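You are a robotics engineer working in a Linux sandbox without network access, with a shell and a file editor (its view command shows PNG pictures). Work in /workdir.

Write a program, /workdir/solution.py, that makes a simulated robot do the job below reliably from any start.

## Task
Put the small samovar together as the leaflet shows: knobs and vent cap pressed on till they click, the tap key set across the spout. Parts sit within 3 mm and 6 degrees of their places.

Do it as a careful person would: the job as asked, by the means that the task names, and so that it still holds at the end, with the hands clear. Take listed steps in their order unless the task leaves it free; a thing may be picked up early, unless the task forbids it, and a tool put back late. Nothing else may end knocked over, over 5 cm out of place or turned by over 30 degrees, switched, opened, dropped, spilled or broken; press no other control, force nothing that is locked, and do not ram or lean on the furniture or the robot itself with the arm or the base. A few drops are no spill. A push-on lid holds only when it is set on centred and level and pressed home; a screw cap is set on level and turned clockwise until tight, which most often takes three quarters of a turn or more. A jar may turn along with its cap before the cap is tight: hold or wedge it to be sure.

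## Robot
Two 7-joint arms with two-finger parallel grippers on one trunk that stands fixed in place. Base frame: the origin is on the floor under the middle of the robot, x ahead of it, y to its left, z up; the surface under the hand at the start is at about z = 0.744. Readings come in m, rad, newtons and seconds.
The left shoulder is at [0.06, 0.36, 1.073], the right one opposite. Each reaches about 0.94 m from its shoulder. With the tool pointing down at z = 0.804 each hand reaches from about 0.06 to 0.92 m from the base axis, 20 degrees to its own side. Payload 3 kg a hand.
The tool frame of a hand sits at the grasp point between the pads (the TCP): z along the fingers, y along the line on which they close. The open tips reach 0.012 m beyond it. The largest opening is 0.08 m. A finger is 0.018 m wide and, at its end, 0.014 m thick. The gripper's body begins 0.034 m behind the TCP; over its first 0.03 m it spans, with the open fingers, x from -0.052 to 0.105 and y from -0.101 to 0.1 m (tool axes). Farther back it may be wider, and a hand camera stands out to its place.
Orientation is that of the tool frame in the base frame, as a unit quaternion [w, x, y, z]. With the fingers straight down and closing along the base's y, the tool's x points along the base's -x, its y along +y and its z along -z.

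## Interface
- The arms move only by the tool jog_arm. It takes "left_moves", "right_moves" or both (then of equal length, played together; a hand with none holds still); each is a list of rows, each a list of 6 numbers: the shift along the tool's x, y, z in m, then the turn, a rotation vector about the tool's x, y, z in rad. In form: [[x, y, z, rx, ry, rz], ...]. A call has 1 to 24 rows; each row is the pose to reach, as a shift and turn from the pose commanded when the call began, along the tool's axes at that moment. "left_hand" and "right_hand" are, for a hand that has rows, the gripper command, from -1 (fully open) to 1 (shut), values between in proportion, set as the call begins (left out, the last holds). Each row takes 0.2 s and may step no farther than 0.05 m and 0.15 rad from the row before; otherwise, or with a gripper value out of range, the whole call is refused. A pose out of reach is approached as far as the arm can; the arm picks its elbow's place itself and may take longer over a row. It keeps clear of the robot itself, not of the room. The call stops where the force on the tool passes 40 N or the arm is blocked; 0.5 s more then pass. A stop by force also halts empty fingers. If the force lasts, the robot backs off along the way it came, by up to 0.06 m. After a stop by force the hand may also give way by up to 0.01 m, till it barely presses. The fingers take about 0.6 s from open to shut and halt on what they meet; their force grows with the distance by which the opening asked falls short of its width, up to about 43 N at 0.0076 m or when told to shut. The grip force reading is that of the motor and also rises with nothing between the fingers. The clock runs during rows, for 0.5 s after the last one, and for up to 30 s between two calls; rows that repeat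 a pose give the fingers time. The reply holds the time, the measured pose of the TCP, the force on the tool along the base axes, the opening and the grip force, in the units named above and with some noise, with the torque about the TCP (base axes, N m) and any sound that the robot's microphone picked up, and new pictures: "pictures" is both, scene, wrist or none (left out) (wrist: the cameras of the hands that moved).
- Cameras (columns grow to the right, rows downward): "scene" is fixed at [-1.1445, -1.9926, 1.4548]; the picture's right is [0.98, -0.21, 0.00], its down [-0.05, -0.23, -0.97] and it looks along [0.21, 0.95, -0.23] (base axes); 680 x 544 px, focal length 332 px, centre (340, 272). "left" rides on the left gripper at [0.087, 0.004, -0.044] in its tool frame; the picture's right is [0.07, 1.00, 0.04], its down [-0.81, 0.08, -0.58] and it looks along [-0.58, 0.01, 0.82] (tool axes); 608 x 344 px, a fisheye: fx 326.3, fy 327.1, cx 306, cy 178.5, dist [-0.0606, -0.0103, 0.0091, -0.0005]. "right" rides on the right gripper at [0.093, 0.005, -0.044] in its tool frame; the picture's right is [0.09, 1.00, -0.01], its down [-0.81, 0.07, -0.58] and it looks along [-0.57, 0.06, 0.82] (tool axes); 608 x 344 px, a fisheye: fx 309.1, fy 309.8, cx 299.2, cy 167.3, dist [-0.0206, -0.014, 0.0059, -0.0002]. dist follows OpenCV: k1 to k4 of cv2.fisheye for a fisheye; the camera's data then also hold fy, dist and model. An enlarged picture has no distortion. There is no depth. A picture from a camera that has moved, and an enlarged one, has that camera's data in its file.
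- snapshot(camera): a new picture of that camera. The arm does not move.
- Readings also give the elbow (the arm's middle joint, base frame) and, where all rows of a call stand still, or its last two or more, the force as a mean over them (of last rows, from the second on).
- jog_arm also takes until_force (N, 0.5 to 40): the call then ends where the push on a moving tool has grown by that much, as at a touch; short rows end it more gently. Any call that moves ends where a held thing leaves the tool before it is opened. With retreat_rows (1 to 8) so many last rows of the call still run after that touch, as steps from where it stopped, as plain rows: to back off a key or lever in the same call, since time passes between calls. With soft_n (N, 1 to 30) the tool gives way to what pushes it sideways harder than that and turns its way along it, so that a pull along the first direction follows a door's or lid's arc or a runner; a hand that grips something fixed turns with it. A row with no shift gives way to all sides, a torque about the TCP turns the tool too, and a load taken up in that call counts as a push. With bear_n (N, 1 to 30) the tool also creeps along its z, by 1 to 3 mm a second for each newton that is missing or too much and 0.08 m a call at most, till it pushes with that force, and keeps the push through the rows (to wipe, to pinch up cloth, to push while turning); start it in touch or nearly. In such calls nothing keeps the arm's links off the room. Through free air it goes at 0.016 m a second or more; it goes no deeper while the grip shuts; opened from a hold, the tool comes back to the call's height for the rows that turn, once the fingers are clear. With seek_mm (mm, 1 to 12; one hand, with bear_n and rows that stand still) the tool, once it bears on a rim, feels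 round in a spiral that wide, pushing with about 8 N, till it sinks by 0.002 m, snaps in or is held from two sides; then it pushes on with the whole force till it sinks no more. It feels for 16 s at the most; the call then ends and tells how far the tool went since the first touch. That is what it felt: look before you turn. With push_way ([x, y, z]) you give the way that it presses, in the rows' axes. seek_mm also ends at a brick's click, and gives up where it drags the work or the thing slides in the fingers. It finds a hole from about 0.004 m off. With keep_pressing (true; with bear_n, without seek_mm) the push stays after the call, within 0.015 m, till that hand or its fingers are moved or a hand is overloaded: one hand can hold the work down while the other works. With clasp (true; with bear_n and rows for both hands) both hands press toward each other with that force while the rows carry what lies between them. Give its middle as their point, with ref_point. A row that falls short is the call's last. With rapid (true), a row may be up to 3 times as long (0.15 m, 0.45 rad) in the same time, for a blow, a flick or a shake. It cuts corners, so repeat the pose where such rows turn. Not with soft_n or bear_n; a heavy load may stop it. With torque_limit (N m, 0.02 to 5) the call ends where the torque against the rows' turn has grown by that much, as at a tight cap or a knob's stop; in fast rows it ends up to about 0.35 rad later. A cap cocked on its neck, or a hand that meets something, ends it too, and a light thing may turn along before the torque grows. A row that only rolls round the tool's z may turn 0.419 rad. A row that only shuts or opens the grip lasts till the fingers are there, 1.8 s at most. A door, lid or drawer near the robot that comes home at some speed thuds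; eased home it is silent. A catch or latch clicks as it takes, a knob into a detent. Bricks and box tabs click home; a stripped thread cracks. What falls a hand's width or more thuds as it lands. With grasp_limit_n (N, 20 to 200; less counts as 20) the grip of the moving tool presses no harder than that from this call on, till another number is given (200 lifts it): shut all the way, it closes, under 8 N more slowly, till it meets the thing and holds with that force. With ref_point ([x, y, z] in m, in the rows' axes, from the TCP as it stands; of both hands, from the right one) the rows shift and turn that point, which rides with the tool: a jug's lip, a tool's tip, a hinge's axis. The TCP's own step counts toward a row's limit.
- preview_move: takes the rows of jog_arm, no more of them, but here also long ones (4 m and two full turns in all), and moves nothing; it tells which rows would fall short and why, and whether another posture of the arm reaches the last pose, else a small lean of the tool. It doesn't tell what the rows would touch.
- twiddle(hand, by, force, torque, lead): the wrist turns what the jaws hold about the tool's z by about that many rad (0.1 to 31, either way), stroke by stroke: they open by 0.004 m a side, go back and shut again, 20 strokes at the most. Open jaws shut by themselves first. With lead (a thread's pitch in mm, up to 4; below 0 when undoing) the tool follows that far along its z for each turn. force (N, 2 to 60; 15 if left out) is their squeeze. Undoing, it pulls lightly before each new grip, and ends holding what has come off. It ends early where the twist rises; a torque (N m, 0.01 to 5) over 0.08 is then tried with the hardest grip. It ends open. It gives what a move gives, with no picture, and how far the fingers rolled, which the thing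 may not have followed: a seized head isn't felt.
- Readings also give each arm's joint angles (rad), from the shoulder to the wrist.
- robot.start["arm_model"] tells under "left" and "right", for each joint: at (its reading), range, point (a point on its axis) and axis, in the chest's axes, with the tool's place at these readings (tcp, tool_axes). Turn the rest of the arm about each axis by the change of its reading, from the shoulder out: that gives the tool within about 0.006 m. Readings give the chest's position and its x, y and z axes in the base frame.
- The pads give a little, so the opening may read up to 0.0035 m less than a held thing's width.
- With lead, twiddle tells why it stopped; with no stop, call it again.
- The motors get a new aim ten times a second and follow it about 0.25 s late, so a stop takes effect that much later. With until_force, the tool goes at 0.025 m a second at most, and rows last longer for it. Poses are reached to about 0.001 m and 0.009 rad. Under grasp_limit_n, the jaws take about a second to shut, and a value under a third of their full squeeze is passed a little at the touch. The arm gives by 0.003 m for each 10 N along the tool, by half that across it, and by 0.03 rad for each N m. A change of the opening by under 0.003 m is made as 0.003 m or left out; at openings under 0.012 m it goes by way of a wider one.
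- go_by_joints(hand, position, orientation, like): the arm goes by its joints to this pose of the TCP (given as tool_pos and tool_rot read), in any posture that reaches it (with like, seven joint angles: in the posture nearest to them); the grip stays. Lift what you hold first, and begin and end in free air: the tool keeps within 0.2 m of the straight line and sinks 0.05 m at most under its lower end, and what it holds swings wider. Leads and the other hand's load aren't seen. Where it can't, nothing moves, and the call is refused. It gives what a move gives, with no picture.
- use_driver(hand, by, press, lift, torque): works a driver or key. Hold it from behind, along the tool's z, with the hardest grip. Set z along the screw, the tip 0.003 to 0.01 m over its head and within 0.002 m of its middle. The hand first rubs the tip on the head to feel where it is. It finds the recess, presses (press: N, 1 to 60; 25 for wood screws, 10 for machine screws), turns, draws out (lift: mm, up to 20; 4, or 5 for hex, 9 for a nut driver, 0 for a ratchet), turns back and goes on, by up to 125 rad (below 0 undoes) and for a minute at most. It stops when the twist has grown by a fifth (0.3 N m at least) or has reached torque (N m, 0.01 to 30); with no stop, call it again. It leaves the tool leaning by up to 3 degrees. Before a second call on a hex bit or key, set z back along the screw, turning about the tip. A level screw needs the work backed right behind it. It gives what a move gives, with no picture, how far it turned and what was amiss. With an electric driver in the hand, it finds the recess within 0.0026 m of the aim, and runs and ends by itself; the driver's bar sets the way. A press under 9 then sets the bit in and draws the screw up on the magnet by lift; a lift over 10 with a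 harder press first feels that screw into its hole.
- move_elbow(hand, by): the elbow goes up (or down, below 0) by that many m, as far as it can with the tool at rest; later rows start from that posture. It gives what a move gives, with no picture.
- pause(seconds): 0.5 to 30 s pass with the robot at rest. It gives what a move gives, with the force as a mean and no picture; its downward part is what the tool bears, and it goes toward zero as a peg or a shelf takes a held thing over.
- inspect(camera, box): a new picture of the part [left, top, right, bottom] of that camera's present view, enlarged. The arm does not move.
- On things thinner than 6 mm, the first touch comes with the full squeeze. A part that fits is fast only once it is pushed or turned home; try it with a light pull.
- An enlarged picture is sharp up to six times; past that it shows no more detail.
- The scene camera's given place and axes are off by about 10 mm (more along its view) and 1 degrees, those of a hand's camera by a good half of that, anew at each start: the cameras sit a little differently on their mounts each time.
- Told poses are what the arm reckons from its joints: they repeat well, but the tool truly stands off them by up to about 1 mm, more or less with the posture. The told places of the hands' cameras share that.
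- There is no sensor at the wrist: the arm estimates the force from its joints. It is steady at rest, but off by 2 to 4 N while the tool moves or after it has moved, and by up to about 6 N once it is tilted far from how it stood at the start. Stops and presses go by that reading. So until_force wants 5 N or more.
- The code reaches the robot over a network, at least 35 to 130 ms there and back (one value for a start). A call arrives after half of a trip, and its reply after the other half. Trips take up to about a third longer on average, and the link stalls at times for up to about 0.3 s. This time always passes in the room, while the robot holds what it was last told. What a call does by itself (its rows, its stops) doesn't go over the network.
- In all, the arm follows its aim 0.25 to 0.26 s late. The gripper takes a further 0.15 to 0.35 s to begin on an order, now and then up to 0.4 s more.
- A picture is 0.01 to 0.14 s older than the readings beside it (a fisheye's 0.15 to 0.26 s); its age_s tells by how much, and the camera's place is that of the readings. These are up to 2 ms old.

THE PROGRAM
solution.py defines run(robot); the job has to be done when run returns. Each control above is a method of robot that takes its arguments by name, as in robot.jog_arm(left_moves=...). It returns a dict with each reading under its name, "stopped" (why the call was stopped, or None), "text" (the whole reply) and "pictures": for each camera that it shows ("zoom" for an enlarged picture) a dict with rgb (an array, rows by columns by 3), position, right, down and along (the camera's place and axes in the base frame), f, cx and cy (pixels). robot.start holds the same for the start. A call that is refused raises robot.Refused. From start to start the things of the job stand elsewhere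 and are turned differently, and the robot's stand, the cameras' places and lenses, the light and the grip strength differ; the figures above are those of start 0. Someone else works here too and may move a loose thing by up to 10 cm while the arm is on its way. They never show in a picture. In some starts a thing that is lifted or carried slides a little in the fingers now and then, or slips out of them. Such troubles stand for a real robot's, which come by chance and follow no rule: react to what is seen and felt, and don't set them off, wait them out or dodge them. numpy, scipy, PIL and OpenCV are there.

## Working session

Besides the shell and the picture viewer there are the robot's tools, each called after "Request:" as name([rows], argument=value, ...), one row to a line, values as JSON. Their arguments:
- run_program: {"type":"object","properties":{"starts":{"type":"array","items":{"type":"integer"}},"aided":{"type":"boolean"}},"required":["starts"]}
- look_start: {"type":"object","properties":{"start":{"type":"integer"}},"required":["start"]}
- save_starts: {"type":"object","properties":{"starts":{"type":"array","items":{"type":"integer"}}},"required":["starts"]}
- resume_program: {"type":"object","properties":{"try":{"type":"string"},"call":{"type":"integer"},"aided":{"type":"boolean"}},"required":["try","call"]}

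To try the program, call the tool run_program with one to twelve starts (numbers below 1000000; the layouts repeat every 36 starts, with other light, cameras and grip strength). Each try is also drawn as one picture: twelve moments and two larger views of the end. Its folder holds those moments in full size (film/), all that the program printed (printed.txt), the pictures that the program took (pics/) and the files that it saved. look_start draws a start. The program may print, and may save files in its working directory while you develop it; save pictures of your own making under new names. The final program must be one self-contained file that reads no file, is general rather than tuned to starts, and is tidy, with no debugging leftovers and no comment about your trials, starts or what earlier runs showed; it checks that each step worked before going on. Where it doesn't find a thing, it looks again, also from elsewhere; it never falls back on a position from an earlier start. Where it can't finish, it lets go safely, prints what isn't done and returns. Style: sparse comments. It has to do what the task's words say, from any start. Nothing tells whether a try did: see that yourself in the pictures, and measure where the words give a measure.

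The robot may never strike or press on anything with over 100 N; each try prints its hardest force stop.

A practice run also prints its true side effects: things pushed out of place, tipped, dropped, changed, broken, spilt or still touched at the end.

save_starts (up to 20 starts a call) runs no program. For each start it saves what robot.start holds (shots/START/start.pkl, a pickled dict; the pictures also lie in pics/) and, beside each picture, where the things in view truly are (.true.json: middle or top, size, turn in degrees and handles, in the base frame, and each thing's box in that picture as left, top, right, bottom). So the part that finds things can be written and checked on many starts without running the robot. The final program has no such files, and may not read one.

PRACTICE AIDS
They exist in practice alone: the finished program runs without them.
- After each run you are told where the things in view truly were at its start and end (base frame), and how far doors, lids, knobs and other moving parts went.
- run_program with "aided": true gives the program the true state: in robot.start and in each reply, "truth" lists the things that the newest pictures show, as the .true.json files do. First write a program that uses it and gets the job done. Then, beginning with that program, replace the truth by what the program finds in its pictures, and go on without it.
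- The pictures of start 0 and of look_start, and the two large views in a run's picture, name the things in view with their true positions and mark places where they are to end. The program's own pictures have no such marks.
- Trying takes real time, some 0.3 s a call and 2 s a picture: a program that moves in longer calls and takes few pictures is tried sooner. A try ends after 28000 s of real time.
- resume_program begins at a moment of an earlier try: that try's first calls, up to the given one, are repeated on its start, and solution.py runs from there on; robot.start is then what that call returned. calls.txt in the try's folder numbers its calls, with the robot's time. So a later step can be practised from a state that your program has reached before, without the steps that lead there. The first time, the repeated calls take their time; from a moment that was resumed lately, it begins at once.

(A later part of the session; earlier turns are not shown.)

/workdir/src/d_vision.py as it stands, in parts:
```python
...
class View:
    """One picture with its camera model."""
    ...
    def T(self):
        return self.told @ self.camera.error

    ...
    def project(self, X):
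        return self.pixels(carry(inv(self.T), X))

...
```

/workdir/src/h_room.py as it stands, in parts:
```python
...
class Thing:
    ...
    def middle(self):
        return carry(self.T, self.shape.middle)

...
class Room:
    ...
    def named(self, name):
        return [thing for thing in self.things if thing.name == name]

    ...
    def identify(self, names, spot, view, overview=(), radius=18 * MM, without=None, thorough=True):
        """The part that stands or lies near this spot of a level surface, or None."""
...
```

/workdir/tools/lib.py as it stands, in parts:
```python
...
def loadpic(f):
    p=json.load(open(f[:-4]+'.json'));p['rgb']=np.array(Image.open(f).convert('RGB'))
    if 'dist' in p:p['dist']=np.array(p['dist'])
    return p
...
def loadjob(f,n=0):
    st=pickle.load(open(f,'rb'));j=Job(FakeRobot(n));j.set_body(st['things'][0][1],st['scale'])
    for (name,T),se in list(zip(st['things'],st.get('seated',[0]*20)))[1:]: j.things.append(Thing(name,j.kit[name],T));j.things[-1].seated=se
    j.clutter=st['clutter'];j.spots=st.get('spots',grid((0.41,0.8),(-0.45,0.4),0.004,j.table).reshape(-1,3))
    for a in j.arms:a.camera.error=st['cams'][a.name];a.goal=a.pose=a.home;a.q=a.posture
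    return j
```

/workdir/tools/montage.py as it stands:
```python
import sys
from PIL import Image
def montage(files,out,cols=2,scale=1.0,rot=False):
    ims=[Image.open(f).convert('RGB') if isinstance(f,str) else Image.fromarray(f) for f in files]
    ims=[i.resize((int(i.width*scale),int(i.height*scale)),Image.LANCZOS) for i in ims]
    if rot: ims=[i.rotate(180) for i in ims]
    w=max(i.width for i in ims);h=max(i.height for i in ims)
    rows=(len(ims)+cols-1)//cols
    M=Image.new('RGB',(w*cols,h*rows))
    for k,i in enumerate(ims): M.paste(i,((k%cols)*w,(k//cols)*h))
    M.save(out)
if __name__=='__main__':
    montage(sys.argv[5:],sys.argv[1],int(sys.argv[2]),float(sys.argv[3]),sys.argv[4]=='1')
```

Request:
run_program(starts=[3,7,9,10,12,13,14,15,16,17], aided=true)

```text
start 3: the program ran to its end; ended at 1003 s after 402 calls; force stops 0; side effects: none; picture: runs/019_start3/film.png
truly, at the start (base frame, m): trefoil tap key middle [0.653, -0.3, 0.773], turned 12.0 degrees; charcoal basket middle [0.462, -0.051, 0.777], turned -36.0 degrees; samovar lid ring middle [0.694, 0.275, 0.759], turned 162.0 degrees; chimney damper middle [0.883, -0.102, 0.757], turned 6.0 degrees; pierced crown middle [0.609, 0.199, 0.777], turned 89.0 degrees; black lid knob middle [0.703, -0.322, 0.753], turned 104.0 degrees; black lid knob middle [0.596, 0.319, 0.753], turned 40.0 degrees; copper vent cap middle [0.495, 0.3, 0.752], turned 137.0 degrees; samovar body middle [0.656, -0.127, 0.859], turned -49.0 degrees
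truly, at the end (base frame, m): trefoil tap key middle [0.51, -0.056, 0.853], turned -52.0 degrees; charcoal basket middle [0.607, 0.019, 0.954], turned 2.0 degrees; samovar lid ring middle [0.608, 0.02, 0.941], turned -51.0 degrees; chimney damper middle [0.607, 0.02, 0.992], turned 38.0 degrees; pierced crown middle [0.608, 0.02, 0.972], turned 158.0 degrees; black lid knob middle [0.638, -0.019, 0.951], turned -83.0 degrees; black lid knob middle [0.577, 0.058, 0.951], turned -116.0 degrees; copper vent cap middle [0.569, -0.011, 0.947], turned 116.0 degrees
knob: it is no longer where it was
The samovar is put together.

start 7: the program did not end by itself; ended at 261 s after 96 calls; force stops 0; side effects: none; picture: runs/019_start7/film.png
truly, at the start (base frame, m): trefoil tap key middle [0.675, -0.32, 0.772], turned -30.0 degrees; charcoal basket middle [0.429, 0.322, 0.776], turned 154.0 degrees; samovar lid ring middle [0.707, 0.307, 0.759], turned 73.0 degrees; chimney damper middle [0.682, 0.467, 0.757], turned -56.0 degrees; pierced crown middle [0.813, -0.129, 0.776], turned -43.0 degrees; black lid knob middle [0.602, -0.219, 0.753], turned -177.0 degrees; black lid knob middle [0.666, -0.13, 0.753], turned -145.0 degrees; copper vent cap middle [0.516, 0.111, 0.752], turned 24.0 degrees; samovar body middle [0.727, 0.105, 0.855], turned -104.0 degrees
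truly, at the end (base frame, m): trefoil tap key middle [0.675, -0.32, 0.772], turned -30.0 degrees; charcoal basket middle [0.429, 0.322, 0.776], turned 154.0 degrees; samovar lid ring middle [0.707, 0.307, 0.759], turned 73.0 degrees; chimney damper middle [0.682, 0.467, 0.757], turned -56.0 degrees; pierced crown middle [0.813, -0.129, 0.776], turned -43.0 degrees; black lid knob middle [0.602, -0.219, 0.753], turned -177.0 degrees; black lid knob middle [0.666, -0.13, 0.753], turned -145.0 degrees; copper vent cap middle [0.516, 0.111, 0.752], turned 24.0 degrees

start 9: the program ran to its end; ended at 900 s after 366 calls; force stops 0; side effects: none; picture: runs/019_start9/film.png
truly, at the start (base frame, m): trefoil tap key middle [0.469, -0.236, 0.762], turned -170.0 degrees; charcoal basket middle [0.524, 0.016, 0.765], turned 146.0 degrees; samovar lid ring middle [0.665, 0.257, 0.75], turned 56.0 degrees; chimney damper middle [0.6, 0.14, 0.748], turned 150.0 degrees; pierced crown middle [0.823, -0.38, 0.765], turned 87.0 degrees; black lid knob middle [0.765, -0.187, 0.744], turned -172.0 degrees; black lid knob middle [0.551, 0.317, 0.744], turned 44.0 degrees; copper vent cap middle [0.492, -0.071, 0.743], turned -104.0 degrees; samovar body middle [0.752, -0.005, 0.838], turned -106.0 degrees
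truly, at the end (base frame, m): trefoil tap key middle [0.679, 0.016, 0.833], turned -105.0 degrees; charcoal basket middle [0.785, -0.014, 0.922], turned 131.0 degrees; samovar lid ring middle [0.785, -0.015, 0.91], turned -106.0 degrees; chimney damper middle [0.786, -0.014, 0.956], turned 120.0 degrees; pierced crown middle [0.786, -0.014, 0.938], turned 116.0 degrees; black lid knob middle [0.797, 0.028, 0.919], turned 101.0 degrees; black lid knob middle [0.774, -0.057, 0.919], turned -76.0 degrees; copper vent cap middle [0.743, -0.003, 0.916], turned -90.0 degrees
The samovar is put together.

start 10: the program ran to its end; ended at 623 s after 293 calls; force stops 0; side effects: none; picture: runs/019_start10/film.png
truly, at the start (base frame, m): trefoil tap key middle [0.676, -0.258, 0.763], turned 20.0 degrees; charcoal basket middle [0.639, 0.096, 0.766], turned -91.0 degrees; samovar lid ring middle [0.712, 0.259, 0.751], turned -144.0 degrees; chimney damper middle [0.504, -0.081, 0.749], turned -78.0 degrees; pierced crown middle [0.802, -0.337, 0.766], turned -90.0 degrees; black lid knob middle [0.591, 0.053, 0.746], turned 113.0 degrees; black lid knob middle [0.755, 0.076, 0.746], turned -172.0 degrees; copper vent cap middle [0.473, -0.004, 0.744], turned 148.0 degrees; samovar body middle [0.645, -0.09, 0.839], turned -139.0 degrees
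truly, at the end (base frame, m): trefoil tap key middle [0.596, -0.033, 0.834], turned -139.0 degrees; charcoal basket middle [0.667, -0.116, 0.922], turned -115.0 degrees; samovar lid ring middle [0.667, -0.116, 0.911], turned -140.0 degrees; chimney damper middle [0.668, -0.117, 0.956], turned -68.0 degrees; pierced crown middle [0.668, -0.116, 0.938], turned -65.0 degrees; black lid knob middle [0.701, -0.088, 0.92], turned 70.0 degrees; black lid knob middle [0.634, -0.144, 0.92], turned -120.0 degrees; copper vent cap middle [0.639, -0.083, 0.916], turned 143.0 degrees
The samovar is put together.

start 12: the program ran to its end; ended at 2778 s after 1588 calls; force stops 0; side effects: none; picture: runs/019_start12/film.png
truly, at the start (base frame, m): trefoil tap key middle [0.513, -0.131, 0.776], turned 89.0 degrees; charcoal basket middle [0.737, 0.124, 0.779], turned 87.0 degrees; samovar lid ring middle [0.645, 0.28, 0.764], turned -98.0 degrees; chimney damper middle [0.651, -0.419, 0.762], turned -88.0 degrees; pierced crown middle [0.439, -0.092, 0.779], turned -49.0 degrees; black lid knob middle [0.635, -0.303, 0.758], turned -161.0 degrees; black lid knob middle [0.483, 0.065, 0.758], turned -48.0 degrees; copper vent cap middle [0.644, 0.411, 0.757], turned -117.0 degrees; samovar body middle [0.61, 0.0, 0.854], turned -44.0 degrees
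truly, at the end (base frame, m): trefoil tap key middle [0.557, -0.061, 0.849], turned 139.0 degrees; charcoal basket middle [0.633, 0.024, 0.941], turned 153.0 degrees; samovar lid ring middle [0.634, 0.023, 0.929], turned -43.0 degrees; chimney damper middle [0.651, -0.419, 0.762], turned -88.0 degrees; pierced crown middle [0.439, -0.092, 0.779], turned -49.0 degrees; black lid knob middle [0.667, -0.008, 0.939], turned -35.0 degrees; black lid knob middle [0.483, 0.065, 0.758], turned -48.0 degrees; copper vent cap middle [0.644, 0.411, 0.757], turned -117.0 degrees
key: it is not in the fingers
lid: it is no longer where it was
knob: it does not sit right
knob: it does not sit right
knob: it does not sit right
knob: it does not sit right
knob: it does not sit right
knob: it does not sit right
knob: it does not sit right
knob: it does not sit right
knob: it does not sit right
knob: it does not sit right
Stopped: the knob could not be fitted. Not done: knob, knob, cap, damper, crown.

start 13: the program ran to its end; ended at 675 s after 280 calls; force stops 0; side effects: none; picture: runs/019_start13/film.png
truly, at the start (base frame, m): trefoil tap key middle [0.715, -0.279, 0.768], turned 153.0 degrees; charcoal basket middle [0.716, 0.06, 0.771], turned 119.0 degrees; samovar lid ring middle [0.708, 0.212, 0.755], turned 22.0 degrees; chimney damper middle [0.501, 0.107, 0.754], turned 150.0 degrees; pierced crown middle [0.705, -0.491, 0.771], turned -174.0 degrees; black lid knob middle [0.527, -0.283, 0.75], turned 88.0 degrees; black lid knob middle [0.491, -0.111, 0.75], turned -3.0 degrees; copper vent cap middle [0.58, 0.135, 0.749], turned 80.0 degrees
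truly, at the end (base frame, m): trefoil tap key middle [0.665, -0.177, 0.839], turned 120.0 degrees; charcoal basket middle [0.761, -0.123, 0.929], turned 88.0 degrees; samovar lid ring middle [0.761, -0.124, 0.917], turned -60.0 degrees; chimney damper middle [0.761, -0.123, 0.963], turned 120.0 degrees; pierced crown middle [0.762, -0.123, 0.945], turned -145.0 degrees; black lid knob middle [0.74, -0.085, 0.926], turned 150.0 degrees; black lid knob middle [0.783, -0.162, 0.926], turned -90.0 degrees; copper vent cap middle [0.723, -0.145, 0.923], turned 47.0 degrees
The samovar is put together.

start 14: the program ran to its end; ended at 717 s after 317 calls; force stops 0; side effects: none; picture: runs/019_start14/film.png
truly, at the start (base frame, m): trefoil tap key middle [0.694, -0.248, 0.776], turned 43.0 degrees; charcoal basket middle [0.733, 0.341, 0.78], turned -114.0 degrees; samovar lid ring middle [0.687, 0.176, 0.762], turned -80.0 degrees; chimney damper middle [0.721, -0.298, 0.76], turned 144.0 degrees; pierced crown middle [0.841, -0.325, 0.78], turned -57.0 degrees; black lid knob middle [0.381, 0.082, 0.756], turned 9.0 degrees; black lid knob middle [0.51, -0.105, 0.756], turned 15.0 degrees; copper vent cap middle [0.582, 0.224, 0.755], turned -107.0 degrees; samovar body middle [0.655, -0.057, 0.862], turned -83.0 degrees; small samovar leaflet middle [0.929, 0.166, 0.878], turned -88.0 degrees
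truly, at the end (base frame, m): trefoil tap key middle [0.569, -0.068, 0.856], turned -83.0 degrees; charcoal basket middle [0.693, -0.052, 0.958], turned -152.0 degrees; samovar lid ring middle [0.693, -0.052, 0.944], turned -83.0 degrees; chimney damper middle [0.694, -0.052, 0.996], turned 167.0 degrees; pierced crown middle [0.693, -0.053, 0.976], turned -35.0 degrees; black lid knob middle [0.7, -0.102, 0.955], turned -53.0 degrees; black lid knob middle [0.687, -0.003, 0.955], turned 83.0 degrees; copper vent cap middle [0.644, -0.059, 0.951], turned -130.0 degrees
The samovar is put together.

start 15: the simulator could not run this start; take another

start 16: the program ran to its end; ended at 1457 s after 602 calls; force stops 0; side effects: none; picture: runs/019_start16/film.png
truly, at the start (base frame, m): trefoil tap key middle [0.878, -0.2, 0.773], turned 31.0 degrees; charcoal basket middle [0.629, -0.062, 0.776], turned 41.0 degrees; samovar lid ring middle [0.761, 0.184, 0.761], turned -173.0 degrees; chimney damper middle [0.581, 0.016, 0.759], turned -63.0 degrees; pierced crown middle [0.696, -0.362, 0.776], turned 102.0 degrees; black lid knob middle [0.77, -0.37, 0.755], turned 14.0 degrees; black lid knob middle [0.719, -0.464, 0.755], turned 121.0 degrees; copper vent cap middle [0.558, -0.082, 0.754], turned 154.0 degrees; samovar body middle [0.699, -0.16, 0.848], turned -109.0 degrees
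truly, at the end (base frame, m): trefoil tap key middle [0.679, 0.043, 0.843], turned 60.0 degrees; charcoal basket middle [0.773, -0.01, 0.931], turned 56.0 degrees; samovar lid ring middle [0.773, -0.011, 0.92], turned -119.0 degrees; chimney damper middle [0.773, -0.011, 0.965], turned -62.0 degrees; pierced crown middle [0.774, -0.01, 0.947], turned 133.0 degrees; black lid knob middle [0.752, -0.049, 0.929], turned -89.0 degrees; copper vent cap middle [0.735, 0.01, 0.925], turned -153.0 degrees
key: it is not in the fingers
key: it is not in the fingers
key: no way was found to bring it to its seat
key: it is not in the fingers
The samovar is put together.

start 17: the program ran to its end; ended at 806 s after 374 calls; force stops 0; side effects: none; picture: runs/019_start17/film.png
truly, at the start (base frame, m): trefoil tap key middle [0.747, -0.287, 0.758], turned 4.0 degrees; charcoal basket middle [0.478, -0.023, 0.761], turned 3.0 degrees; samovar lid ring middle [0.606, 0.206, 0.745], turned 79.0 degrees; chimney damper middle [0.618, 0.114, 0.743], turned 138.0 degrees; pierced crown middle [0.772, -0.369, 0.761], turned 143.0 degrees; black lid knob middle [0.499, -0.127, 0.74], turned 25.0 degrees; black lid knob middle [0.603, -0.244, 0.74], turned -154.0 degrees; copper vent cap middle [0.465, -0.228, 0.739], turned -43.0 degrees; small samovar leaflet middle [0.898, 0.292, 0.868], turned -82.0 degrees; samovar body middle [0.679, -0.088, 0.835], turned -99.0 degrees
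truly, at the end (base frame, m): trefoil tap key middle [0.603, -0.076, 0.829], turned 81.0 degrees; charcoal basket middle [0.713, -0.093, 0.92], turned -21.0 degrees; samovar lid ring middle [0.714, -0.092, 0.908], turned -98.0 degrees; chimney damper middle [0.714, -0.093, 0.954], turned 118.0 degrees; pierced crown middle [0.714, -0.092, 0.936], turned 165.0 degrees; black lid knob middle [0.708, -0.137, 0.917], turned -155.0 degrees; black lid knob middle [0.72, -0.048, 0.917], turned 33.0 degrees; copper vent cap middle [0.669, -0.087, 0.914], turned 9.0 degrees
knob: it is no longer where it was
The samovar is put together.
```

```bash
cd /workdir/runs; ls 019_start7 019_start15 2>&1 | head -20; cat 019_start7/printed.txt; tail -4 019_start7/calls.txt; tail -5 019_start7/log.txt | cut -c1-200; ls -la --time-style=full-iso 019_start7/ | head; for s in 3 9 10 12 13 14 16 17; do echo -n "$s: "; awk '{d=$2-p; p=$2; if(d>28) printf "%s(%d) ", $1, d}' 019_start$s/calls.txt; echo; done; grep -v "go_ \|None None\|search_seats\|follow_body\|take_stock" 019_start12/log.txt | sed 's/F \[[^]]*\]//' | cut -c1-150 | sed -n '/fit lid/,$p' | head -50
```

```text
019_start15:
log.txt
pics
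printed.txt
solution.py

019_start7:
calls.txt
film
film.png
log.txt
pics
printed.txt
solution.py
93 254.1 s pause
94 254.2 s inspect
95 257.8 s inspect
96 261.1 s inspect
[79 178s] identify basket 0.84 [0.4296 0.3224 0.7749] tilt 0
[83 193s] identify knob 0.79 [ 0.6659 -0.1299  0.7525] tilt 90
[87 207s] identify cap 0.84 [0.516  0.1108 0.7511] tilt 0
[91 221s] identify key 0.77 [ 0.6752 -0.32    0.7713] tilt 0
[94 254s] identify knob 0.61 [ 0.6018 -0.2202  0.7525] tilt 90
total 1424
drwxr-xr-x  4 agent agent    4096 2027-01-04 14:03:41.601458549 +0000 .
drwxr-xr-x 59 agent agent    4096 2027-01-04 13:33:27.725382042 +0000 ..
-rw-r--r--  1 agent agent    1730 1970-01-01 00:00:00.000000000 +0000 calls.txt
drwxr-xr-x  2 agent agent    4096 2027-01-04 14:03:40.777458514 +0000 film
-rw-r--r--  1 agent agent 1330689 1970-01-01 00:00:00.000000000 +0000 film.png
-rw-r--r--  1 agent agent     790 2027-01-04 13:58:53.573446400 +0000 log.txt
drwxr-xr-x  2 agent agent    4096 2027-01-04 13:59:03.557446821 +0000 pics
-rw-r--r--  1 agent agent       0 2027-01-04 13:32:17.437379078 +0000 printed.txt
-rw-r--r--  1 agent agent   98885 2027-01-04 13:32:17.129051818 +0000 solution.py
3: 81(34) 94(35) 99(31) 
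9: 72(33) 91(32) 
10: 86(31) 95(33) 
12: 75(33) 85(34) 150(28) 
13: 79(34) 90(30) 
14: 74(34) 81(34) 
16: 85(35) 88(30) 239(31) 
17: 75(35) 83(35) 
[278 739s] fit lid 
[278 739s]   plan knob [ 0.6352 -0.3032  0.7586] -> [ 0.667  -0.0069  0.9273] False right cost 5.9 lean 15/75 3.7s
[285 767s]   fit022 pick knob sup 0.84 d=[-0.2  0.1  0. ] r=[ 0.  -0.  -0.1]
[285 767s] identify knob 0.85 [ 0.635  -0.3031  0.7586] tilt 90
[289 774s]     jog r grasp=45 [0.631, -0.3039, 0.7656]  w 0.0163 31.5 
[294 788s]   fit023 look_at_seat lid sup 0.89 d=[-0.3 -0.2  0.1] r=[ 0.  -0.  -0.1]
[295 788s]   fit024 look_at_load knob sup 0.91 d=[ 0.6 -0.6  0.1] r=[-3.2 -2.1 -0. ]
[298 791s]   fit025 look_at_load knob sup 0.87 d=[-0.  0.  0.] r=[ 0.1  0.  -0. ]
[301 796s]     jog r until=7 [0.6709, -0.0132, 0.9482]  w 0.0163 30.6 stopped in row 6 (right hand): TOUCH
[301 796s]   press short 6.8
[314 813s]   pressed False d=[ 1.4 -0.1 -2.8] r=[ 0.2 -0.1 -0.1] [ 1.5 -1.9 -0.8]
[318 818s]   fit026 look_at_result knob sup 0.91 d=[1.2 0.4 1.8] r=[ 0.2 -0.1  0. ]
[324 843s]     jog l until=7 [0.6638, -0.0061, 0.9639]  w 0.0 24.5 stopped in row 10 (left hand): TOUCH
[324 843s]   press short 2.5
[335 858s]   pressed False d=[ 2.4 -1.8  2.4] r=[-0.2 -0.1  0.2] [-0.3  0.3  4.4]
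[339 862s]   fit027 look_at_result knob sup 0.92 d=[0.6 1.  1.9] r=[ 0.  -0.1  0. ]
[342 871s]     jog l until=7 [0.6639, -0.0056, 0.9638]  w 0.0 24.1 stopped in row 10 (left hand): TOUCH
[342 871s]   press short 2.4
[353 887s]   pressed False d=[ 0.5 -0.9  2.3] r=[-0.1 -0.1  0.2] [0.3 2.  5.6]
[357 891s]   fit028 look_at_result knob sup 0.90 d=[0.6 0.6 2. ] r=[-0.1 -0.1  0. ]
[360 899s]     jog l until=7 [0.663, -0.0055, 0.9638]  w 0.0 23.7 stopped in row 10 (left hand): TOUCH
[360 899s]   press short 2.4
[371 914s]   pressed False d=[ 0.7 -0.7  2.2] r=[-0.1 -0.   0.2] [0.2 1.2 5.9]
[375 918s]   fit029 look_at_result knob sup 0.89 d=[0.8 0.4 2.2] r=[-0.1 -0.2  0. ]
[378 926s]     jog l until=7 [0.663, -0.0053, 0.9638]  w 0.0 23.9 stopped in row 10 (left hand): TOUCH
[378 926s]   press short 2.4
[389 942s]   pressed False d=[ 1.4 -0.9  2.4] r=[-0.  -0.   0.2] [-0.6 -0.4  5.6]
[393 946s]   fit030 look_at_result knob sup 0.91 d=[0.8 0.6 2.1] r=[-0.1 -0.1  0. ]
[396 954s]     jog l until=7 [0.6641, -0.0054, 0.9637]  w 0.0 24.2 stopped in row 10 (left hand): TOUCH
[396 954s]   press short 2.3
[408 970s]   pressed False d=[ 2.2 -0.8  2.2] r=[-0.  -0.   0.1] [-1.1  0.2  4.4]
[412 975s]   fit031 look_at_result knob sup 0.90 d=[0.8 0.8 2.2] r=[-0.1 -0.2  0. ]
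[415 983s]     jog l until=7 [0.6643, -0.006, 0.9639]  w 0.0 24.2 stopped in row 10 (left hand): TOUCH
[415 983s]   press short 2.5
[426 998s]   pressed False d=[ 2.6 -2.2  2.4] r=[-0.  -0.   0.2] [-0.5  1.4  3.9]
[430 1003s]   fit032 look_at_result knob sup 0.91 d=[0.4 0.7 2.1] r=[-0.1 -0.2  0. ]
[430 1003s] fit FAILED it does not sit right
[433 1011s]     jog l until=7 [0.663, -0.0059, 0.9636]  w 0.0 24.6 stopped in row 10 (left hand): TOUCH
[433 1011s]   press short 2.2
[444 1027s]   pressed False d=[ 1.8 -1.7  2.4] r=[-0.1 -0.1  0.1] [-1.7  1.1  4.7]
[448 1031s]   fit033 look_at_result knob sup 0.90 d=[0.4 0.9 2.3] r=[-0.1 -0.2  0. ]
[451 1039s]     jog l until=7 [0.6638, -0.0056, 0.9638]  w 0.0 24.1 stopped in row 10 (left hand): TOUCH
[451 1039s]   press short 2.4
[462 1054s]   pressed False d=[ 2.1 -0.8  2.5] r=[-0.1 -0.4  0.2] [0.6 1.9 4.5]
[466 1059s]   fit034 look_at_result knob sup 0.88 d=[0.7 0.5 2.1] r=[-0.  -0.1  0. ]
[469 1066s]     jog l until=7 [0.6638, -0.0064, 0.9638]  w 0.0 24.3 stopped in row 10 (left hand): TOUCH
[469 1066s]   press short 2.4
[481 1083s]   pressed False d=[ 2.4 -2.   2.4] r=[-0.2 -0.4  0.2] [0.1 1.  5.4]
[485 1087s]   fit035 look_at_result knob sup 0.90 d=[0.6 0.9 2.1] r=[ 0.  -0.1  0. ]
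[488 1095s]     jog l until=7 [0.6635, -0.0054, 0.9637]  w 0.0 24.2 stopped in row 10 (left hand): TOUCH
```

```bash
cd /workdir; free -m; nproc; cat /sys/fs/cgroup/memory.max /sys/fs/cgroup/memory.peak /sys/fs/cgroup/memory.events /sys/fs/cgroup/cpu.max 2>&1; ls -la --time-style=full-iso runs/019_start15 runs/019_start15/pics | tail -8; cat runs/019_start15/log.txt | tail -3; ls -la --time-style=full-iso runs/019_start7/pics | tail -12; grep -h "pressed" runs/01[79]*/log.txt | wc -l; grep -h -A0 "pressed True" runs/01[79]*/log.txt | wc -l
cat > solution.py <<'E'
import numpy as np
from scipy.spatial.transform import Rotation
def run(robot):
    r=robot.start
    w,x,y,z=r['left_tool_rot'];R=Rotation.from_quat([x,y,z,w]).as_matrix()
    def show(tag,r):
        print(tag,r['left_tool_pos'],r['left_force'],r['stopped'],[l for l in r['text'].splitlines() if l.startswith('heard')]);return r
    def mv(d,n=3,rep=True):
        d=R.T@np.array(d)/1000
        rows=[[*d,0,0,0]]*n if rep else [[*(d*(k+1)/n),0,0,0] for k in range(n)]
        return robot.jog_arm(left_moves=rows)
    print(R[:,2]);show('s',r)
    for k in range(16):
        r=show('dn',mv([0,0,-1.5]))
        if r['stopped'] or 'heard' in r['text']:break
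E
```

```text
               total        used        free      shared  buff/cache   available
Mem:            3984         346        3659          13         206        3638
Swap:              0           0           0
2
cat: /sys/fs/cgroup/memory.max: No such file or directory
cat: /sys/fs/cgroup/memory.peak: No such file or directory
cat: /sys/fs/cgroup/memory.events: No such file or directory
cat: /sys/fs/cgroup/cpu.max: No such file or directory
-rw-r--r-- 1 agent agent    196 1970-01-01 00:00:00.000000000 +0000 087_zoom.json
-rw-r--r-- 1 agent agent 356566 1970-01-01 00:00:00.000000000 +0000 087_zoom.png
-rw-r--r-- 1 agent agent    200 1970-01-01 00:00:00.000000000 +0000 091_zoom.json
-rw-r--r-- 1 agent agent 357719 1970-01-01 00:00:00.000000000 +0000 091_zoom.png
-rw-r--r-- 1 agent agent    198 1970-01-01 00:00:00.000000000 +0000 095_zoom.json
-rw-r--r-- 1 agent agent 353273 1970-01-01 00:00:00.000000000 +0000 095_zoom.png
-rw-r--r-- 1 agent agent    200 1970-01-01 00:00:00.000000000 +0000 101_zoom.json
-rw-r--r-- 1 agent agent 472799 1970-01-01 00:00:00.000000000 +0000 101_zoom.png
[70 159s] identify key 0.75 [ 0.7885 -0.3337  0.767 ] tilt 0
[73 166s] identify basket 0.76 [ 0.7547 -0.2231  0.7707] tilt 0
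[78 183s] identify knob 0.85 [0.8098 0.0847 0.7478] tilt 90
-rw-r--r-- 1 agent agent    199 1970-01-01 00:00:00.000000000 +0000 106_zoom.json
-rw-r--r-- 1 agent agent 412349 1970-01-01 00:00:00.000000000 +0000 106_zoom.png
-rw-r--r-- 1 agent agent    200 1970-01-01 00:00:00.000000000 +0000 111_zoom.json
-rw-r--r-- 1 agent agent 330989 1970-01-01 00:00:00.000000000 +0000 111_zoom.png
-rw-r--r-- 1 agent agent    200 1970-01-01 00:00:00.000000000 +0000 116_zoom.json
-rw-r--r-- 1 agent agent 419841 1970-01-01 00:00:00.000000000 +0000 116_zoom.png
-rw-r--r-- 1 agent agent    200 1970-01-01 00:00:00.000000000 +0000 120_zoom.json
-rw-r--r-- 1 agent agent 427412 1970-01-01 00:00:00.000000000 +0000 120_zoom.png
-rw-r--r-- 1 agent agent    200 1970-01-01 00:00:00.000000000 +0000 121_zoom.json
-rw-r--r-- 1 agent agent 423920 1970-01-01 00:00:00.000000000 +0000 121_zoom.png
-rw-r--r-- 1 agent agent    196 1970-01-01 00:00:00.000000000 +0000 122_zoom.json
-rw-r--r-- 1 agent agent 424331 1970-01-01 00:00:00.000000000 +0000 122_zoom.png
113
79
```

Request:
resume_program(try="019_start12", call=324, aided=true)

```text
start 12: the program ran to its end; ended at 862 s after 16 calls; force stops 0; side effects: sv knob0 is still touched; picture: runs/020_start12/film.png
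truly, at the start (base frame, m): trefoil tap key middle [0.513, -0.131, 0.776], turned 89.0 degrees; charcoal basket middle [0.737, 0.124, 0.779], turned 87.0 degrees; samovar lid ring middle [0.645, 0.28, 0.764], turned -98.0 degrees; chimney damper middle [0.651, -0.419, 0.762], turned -88.0 degrees; pierced crown middle [0.439, -0.092, 0.779], turned -49.0 degrees; black lid knob middle [0.635, -0.303, 0.758], turned -161.0 degrees; black lid knob middle [0.483, 0.065, 0.758], turned -48.0 degrees; copper vent cap middle [0.644, 0.411, 0.757], turned -117.0 degrees; samovar body middle [0.61, 0.0, 0.854], turned -44.0 degrees
truly, at the end (base frame, m): trefoil tap key middle [0.556, -0.058, 0.849], turned 136.0 degrees; charcoal basket middle [0.634, 0.024, 0.941], turned 164.0 degrees; samovar lid ring middle [0.635, 0.024, 0.929], turned -43.0 degrees; chimney damper middle [0.651, -0.419, 0.762], turned -88.0 degrees; pierced crown middle [0.439, -0.092, 0.779], turned -49.0 degrees; black lid knob middle [0.669, -0.008, 0.939], turned -58.0 degrees; black lid knob middle [0.483, 0.065, 0.758], turned -48.0 degrees; copper vent cap middle [0.644, 0.411, 0.757], turned -117.0 degrees; samovar body middle [0.611, -0.001, 0.855], turned -44.0 degrees; small samovar leaflet middle [0.939, 0.265, 0.89], turned -88.0 degrees
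[-0.15380921  0.08239886 -0.9846589 ]
s [0.6638, -0.0058, 0.9637] [0.2, 0.5, 1.8] stopped in row 10 (left hand): the force on the tool changed by as much as was asked; the commanded pose now lies on the row's line, as far along as the tool got []
dn [0.664, -0.0059, 0.9636] [0.2, 0.9, 4.0] None []
dn [0.6638, -0.0061, 0.9635] [1.0, 1.3, 5.1] None []
dn [0.6643, -0.006, 0.9634] [0.1, 0.5, 8.6] None []
dn [0.6642, -0.0061, 0.9634] [0.6, 0.7, 9.9] None []
dn [0.6645, -0.0068, 0.9631] [1.1, 0.0, 12.5] None []
dn [0.6652, -0.007, 0.9628] [1.5, -0.2, 13.8] None []
dn [0.665, -0.0069, 0.9628] [2.2, -0.3, 15.4] None []
dn [0.6651, -0.0072, 0.9627] [2.1, -0.1, 17.4] None []
dn [0.6651, -0.0072, 0.9627] [1.5, 0.1, 20.6] None []
dn [0.6652, -0.0073, 0.9627] [1.0, 0.3, 22.3] None []
dn [0.6653, -0.0075, 0.9627] [-0.1, 1.1, 25.8] None []
dn [0.6653, -0.0075, 0.9626] [-0.9, 1.7, 27.6] None []
dn [0.6655, -0.0079, 0.9624] [-2.0, 2.4, 31.0] None []
dn [0.6656, -0.0079, 0.9624] [-2.4, 2.7, 32.7] None []
dn [0.6658, -0.0082, 0.9624] [-3.1, 3.1, 36.1] None []
dn [0.6662, -0.0084, 0.9624] [-3.1, 2.5, 38.2] None []
```

```bash
cd /workdir/runs/019_start12 && python ../../tools/montage.py /workdir/view/a.png 3 0.8 0 fit023.jpg fit024.jpg fit025.jpg fit026.jpg fit027.jpg fit033.jpg; grep -h -B1 "pressed" ../01[579]*/log.txt | grep -v "^--" | grep pressed | grep -v "2\.[2-5\]]" | awk '{print}' | sed 's/.*pressed //' | grep True | sed 's/r=.*//' | awk '{gsub(/[\[\]]/," ");printf "%s ", $NF}'; echo; grep -h "press short" ../01[79]*start{2,3,4,5,6,9,10,11,13,14,16,17}/log.txt | awk '{printf "%s ", $NF}'
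```

```text
-2.6 -2.6 -0.6 -0.6 -1. -0. 0.4 -0.4 -1.4 0.6 0.1 1.2 -1.4 0.1 -0. -0.4 -0.2 0.4 0.1 0.1 0.3 -0.3 -0.2 0.3 0.1 0.5 0.8 -0.3 0. 0.5 0.3 1. -0.6 0.1 0.5 0.7 0.7 0.4 0.5 0.4 -0.1 0.2 0. 0.2 0.1 0.1 -1.3 0. 0.2 0. -1. 0.1 -0. 0.7 1.6 0.4 
1.3 1.5 1.5 1.0 8.3 1.5 7.0 8.0 1.4 2.0 1.7 1.5 7.8 1.8 1.5 2.1 7.4 2.1 2.0 7.1 2.9 2.8 1.8 1.9 1.8 1.6 1.8 1.5 1.4 1.7 1.6 2.0 1.6 1.2 1.6 6.6 1.8 5.7 1.2 7.4 1.1 1.4 
```

View /workdir/view/a.png

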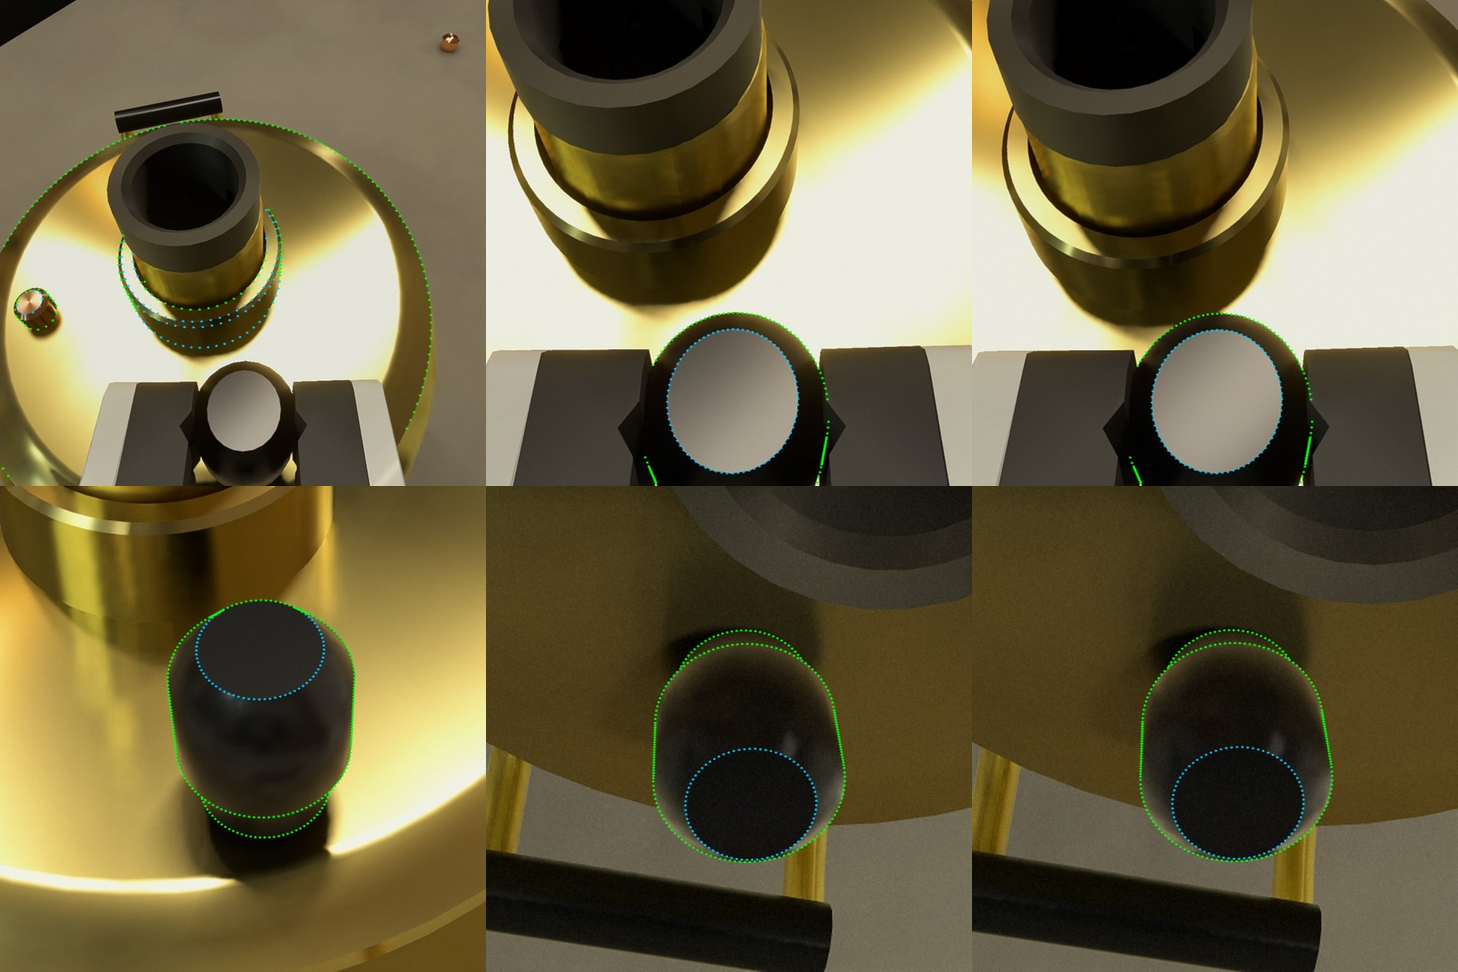

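```bash
cd /workdir; cat > solution.py <<'E'
import numpy as np
from scipy.spatial.transform import Rotation
def run(robot):
    r=robot.start
    w,x,y,z=r['left_tool_rot'];R=Rotation.from_quat([x,y,z,w]).as_matrix()
    def show(tag,r):
        w,x,y,z=r['left_tool_rot'];e=np.degrees((Rotation.from_quat([x,y,z,w])*Rotation.from_matrix(R.T)).as_rotvec()).round(1)
        print(tag,r['left_tool_pos'],e,r['left_force'],r['left_torque'],r['stopped'] and r['stopped'][:90],[l for l in r['text'].splitlines() if l.startswith('heard')]);return r
    def mv(d,n=3,rep=True,**k):
        d=R.T@np.array(d)/1000
        rows=[[*d,0,0,0]]*n if rep else [[*(d*(k+1)/n),0,0,0] for k in range(n)]
        return robot.jog_arm(left_moves=rows,**k)
    p0=np.array(r['left_tool_pos'])
    for k in range(12):
        e=(p0-r['left_tool_pos'])*1000
        r=show('dn',mv([e[0],e[1],-3]))
        if r['stopped'] or 'heard' in r['text']:break
E
```

```text
(no output)
```

Request:
resume_program(try="019_start12", call=324, aided=true)

```text
start 12: the program ran to its end; ended at 849 s after 5 calls; force stops 0; side effects: sv knob0 is still touched; picture: runs/021_start12/film.png
truly, at the start (base frame, m): trefoil tap key middle [0.513, -0.131, 0.776], turned 89.0 degrees; charcoal basket middle [0.737, 0.124, 0.779], turned 87.0 degrees; samovar lid ring middle [0.645, 0.28, 0.764], turned -98.0 degrees; chimney damper middle [0.651, -0.419, 0.762], turned -88.0 degrees; pierced crown middle [0.439, -0.092, 0.779], turned -49.0 degrees; black lid knob middle [0.635, -0.303, 0.758], turned -161.0 degrees; black lid knob middle [0.483, 0.065, 0.758], turned -48.0 degrees; copper vent cap middle [0.644, 0.411, 0.757], turned -117.0 degrees; samovar body middle [0.61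, 0.0, 0.854], turned -44.0 degrees
truly, at the end (base frame, m): trefoil tap key middle [0.556, -0.058, 0.849], turned 136.0 degrees; charcoal basket middle [0.633, 0.024, 0.941], turned 164.0 degrees; samovar lid ring middle [0.635, 0.025, 0.929], turned -43.0 degrees; chimney damper middle [0.651, -0.419, 0.762], turned -88.0 degrees; pierced crown middle [0.439, -0.092, 0.779], turned -49.0 degrees; black lid knob middle [0.667, -0.007, 0.938], turned -58.0 degrees; black lid knob middle [0.483, 0.065, 0.758], turned -48.0 degrees; copper vent cap middle [0.644, 0.411, 0.757], turned -117.0 degrees; samovar body middle [0.61, 0.0, 0.854], turned -44.0 degrees; small samovar leaflet middle [0.939, 0.265, 0.89], turned -88.0 degrees
dn [0.6642, -0.006, 0.9635] [-0.2 -0.2  0. ] [0.1, 0.9, 5.7] [-0.18, 0.04, -0.02] None []
dn [0.6641, -0.006, 0.9634] [-0.3 -0.5  0. ] [-0.2, 0.6, 10.0] [-0.18, -0.03, -0.02] None []
dn [0.6647, -0.0065, 0.9631] [-0.4 -0.6  0. ] [1.4, -0.3, 14.5] [-0.18, 0.0, -0.01] None []
dn [0.6644, -0.0067, 0.9628] [-0.5 -0.9  0. ] [2.9, -0.8, 18.7] [-0.15, -0.12, -0.05] None []
dn [0.6633, -0.0063, 0.9622] [-0.6 -1.1  0. ] [1.1, -1.4, 23.4] [-0.16, -0.23, 0.0] None ['heard: snap']
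```

```bash
cd /workdir/tools; cat t18.py | head -20; cat ../src/b_lathe.py; cat > t28.py <<'E'
from lib import *
import cProfile,pstats,resource
j=loadjob('/workdir/runs/017_start7/state.pkl')
k=min(j.named('knob'),key=lambda t:t.middle[0]);j.things.remove(k)
print(resource.getrusage(0).ru_maxrss/1e3)
p=loadpic('/workdir/runs/019_start7/pics/120_zoom.png')
v=View(p,j.arms[1].camera);print(v.size,v.project(k.middle))
t=time.process_time();w=time.time()
pr=cProfile.Profile();pr.enable();r=j.identify(sys.argv[1:],k.spot,v);pr.disable()
print(r and r.score,time.process_time()-t,time.time()-w,resource.getrusage(0).ru_maxrss/1e3)
pstats.Stats(pr).sort_stats('tottime').print_stats(8)
E
python t28.py knob | cut -c1-150
```

```text
from lib import *
def zooms(run,X,cams,tol=0.03):
    for f in sorted(glob.glob(f'/workdir/runs/{run}/pics/*zoom.json')):
        p=json.load(open(f))
        if norm(np.cross(X-np.array(p['position']),p['along']))<tol: yield f,View(loadpic(f[:-5]+'.png'),cams)
if __name__=='__main__':
    run='014_start0'
    j=loadjob(f'/workdir/runs/{run}/state169.pkl')
    X=np.array([0.769,-0.439,j.table+0.01])
    L=list(zooms(run,X,j.arms[1].camera,0.045));print([f[-12:] for f,v in L])
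    montage([v.rgb for f,v in L[:8]],'/workdir/view/a.png',4,0.5)
# ---------------------------------------------------------------- shapes

class Lathe:
    """A solid of revolution. The profile runs anticlockwise in (radius, height), in mm."""

    def __init__(self, profile, at=(0, 0, 0), R=None, crease=35):
        p = np.array(profile, float) * MM
        self.T = frame(np.array(at) * MM, R)
        self.Ti = inv(self.T)
        self.a, self.b = p, np.roll(p, -1, 0)
        d = unit(self.b - self.a)
        self.n = np.c_[d[:, 1], -d[:, 0]]
        before = np.roll(d, 1, 0)
        self.convex = before[:, 0] * d[:, 1] - before[:, 1] * d[:, 0] > 0
        self.sharp = (before * d).sum(1) < np.cos(crease * DEG)
        self.face = self.a[:, 0] + self.b[:, 0] > 0

    def edges(self, eye, step):
        """Points, tangents and an outline flag for the edges that face the eye."""
        e = carry(self.Ti, eye)
        rho, phi = np.hypot(e[0], e[1]), heading(e)
        amp = self.n[:, 0] * rho
        off = self.n[:, 1] * (e[2] - self.a[:, 1]) - self.n[:, 0] * self.a[:, 0]
        count = np.ceil(2 * np.pi * self.a[:, 0] / step).astype(int)
        i, t = spread(count)
        t = 2 * np.pi * t
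        here = amp[i] * np.cos(t) + off[i] > 0
        before = amp[i - 1] * np.cos(t) + off[i - 1] > 0
        outline = (here != before) & self.convex[i]
        keep = outline | (here & before & self.sharp[i])
        i, t, outline = i[keep], t[keep] + phi, outline[keep]
        rings = revolve(self.a[i], t)
        along_rings = np.c_[-np.sin(t), np.cos(t), 0 * t]

        grazed = self.face & (np.abs(off) < np.abs(amp))
        i, u = spread(np.round(norm(self.b - self.a) / step + 0.2).astype(int) * grazed)
        t = np.arccos(-off[i] / amp[i])
        i, u, t = np.r_[i, i], np.r_[u, u], phi + np.r_[t, -t]
        d = self.b[i] - self.a[i]
        flanks = revolve(self.a[i] + u[:, None] * d, t)
        tangents = np.r_[along_rings, revolve(unit(d), t)] @ self.T[:3, :3].T
        return carry(self.T, np.r_[rings, flanks]), tangents, np.r_[outline, np.ones(len(t), bool)]

    def hides(self, X, eye, skip=0.5 * MM):
        """Whether the solid lies between each point and the eye."""
        X = carry(self.Ti, X)
        D = unit(carry(self.Ti, eye) - X)
        n = self.n[self.face]
        a = self.a[self.face] - 0.02 * MM * n
        d = (self.b - self.a)[self.face]
        nr, nz = np.where(np.abs(n[:, 0]) < 1e-3, 1e-3, n[:, 0]), n[:, 1]
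        r0 = a[:, 0] - nz / nr * (X[:, 2:] - a[:, 1])
        r1 = -nz / nr * D[:, 2:]
        A = (D[:, :2] ** 2).sum(1)[:, None] - r1 ** 2 + 1e-15
        B = (X[:, :2] * D[:, :2]).sum(1)[:, None] - r0 * r1
        disc = B ** 2 - A * ((X[:, :2] ** 2).sum(1)[:, None] - r0 ** 2)
        root = np.sqrt(np.maximum(disc, 0))
        hit = np.zeros(len(X), bool)
        for t in ((-B - root) / A, (-B + root) / A):
            u = ((r0 + r1 * t - a[:, 0]) * d[:, 0] + (X[:, 2:] + D[:, 2:] * t - a[:, 1]) * d[:, 1])
            hit |= ((disc > 0) & (t > skip) & (u >= 0) & (u <= (d ** 2).sum(1))).any(1)
        return hit

    def surface(self, step):
        i, u = spread(np.floor(norm(self.b - self.a) / step).astype(int) * self.face)
        rz = np.r_[self.a, self.a[i] + u[:, None] * (self.b - self.a)[i]]
        i, t = spread(np.ceil(2 * np.pi * rz[:, 0] / step + 4).astype(int))
        return carry(self.T, revolve(rz[i], 2 * np.pi * t))

    def rings(self, n=20):
        t = np.arange(n) * 2 * np.pi / n
        X = revolve(np.repeat(self.a, n, 0), np.tile(t, len(self.a)))
        return carry(self.T, X).reshape(len(self.a), n, 3)


def spread(count):
    """For each index, so many evenly spaced fractions of one."""
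    i = np.repeat(np.arange(len(count)), count)
    k = np.arange(len(i)) - np.repeat(np.cumsum(count) - count, count)
    return i, (k + 0.5) / count[i]


def revolve(rz, t):
    return np.c_[rz[:, 0] * np.cos(t), rz[:, 0] * np.sin(t), rz[:, 1]]


def rod(radius, length, at, R=None):
    h = length / 2
    return Lathe([(0, -h), (radius, -h), (radius, h), (0, h)], at, R)


def hoop(radius, wire, at):
    t = (np.arange(10) + 0.25) * np.pi / 5
    return Lathe(np.c_[radius + wire * np.cos(t), wire * np.sin(t)], at, rot_y(np.pi / 2), crease=90)


111.392
[608 608] [311.4152 266.5095]
0.6230183610866825 3.5550740469999997 3.5547711849212646 172.044
         377493 function calls (377476 primitive calls) in 3.555 seconds

   Ordered by: internal time
   List reduced from 221 to 8 due to restriction <8>

   ncalls  tottime  percall  cumtime  percall filename:lineno(function)
      290    1.285    0.004    2.923    0.010 /workdir/src/d_vision.py:134(slide)
     9274    1.148    0.000    1.148    0.000 {method 'reduce' of 'numpy.ufunc' objects}
      809    0.482    0.001    1.561    0.002 /workdir/src/d_vision.py:47(inside)
      519    0.064    0.000    0.090    0.000 /workdir/src/b_lathe.py:44(hides)
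      519    0.048    0.000    0.161    0.000 /workdir/src/b_lathe.py:18(edges)
    10064    0.042    0.000    0.043    0.000 /workdir/src/a_head.py:71(carry)
      204    0.036    0.000    0.116    0.001 /workdir/src/d_vision.py:142(offsets)
```

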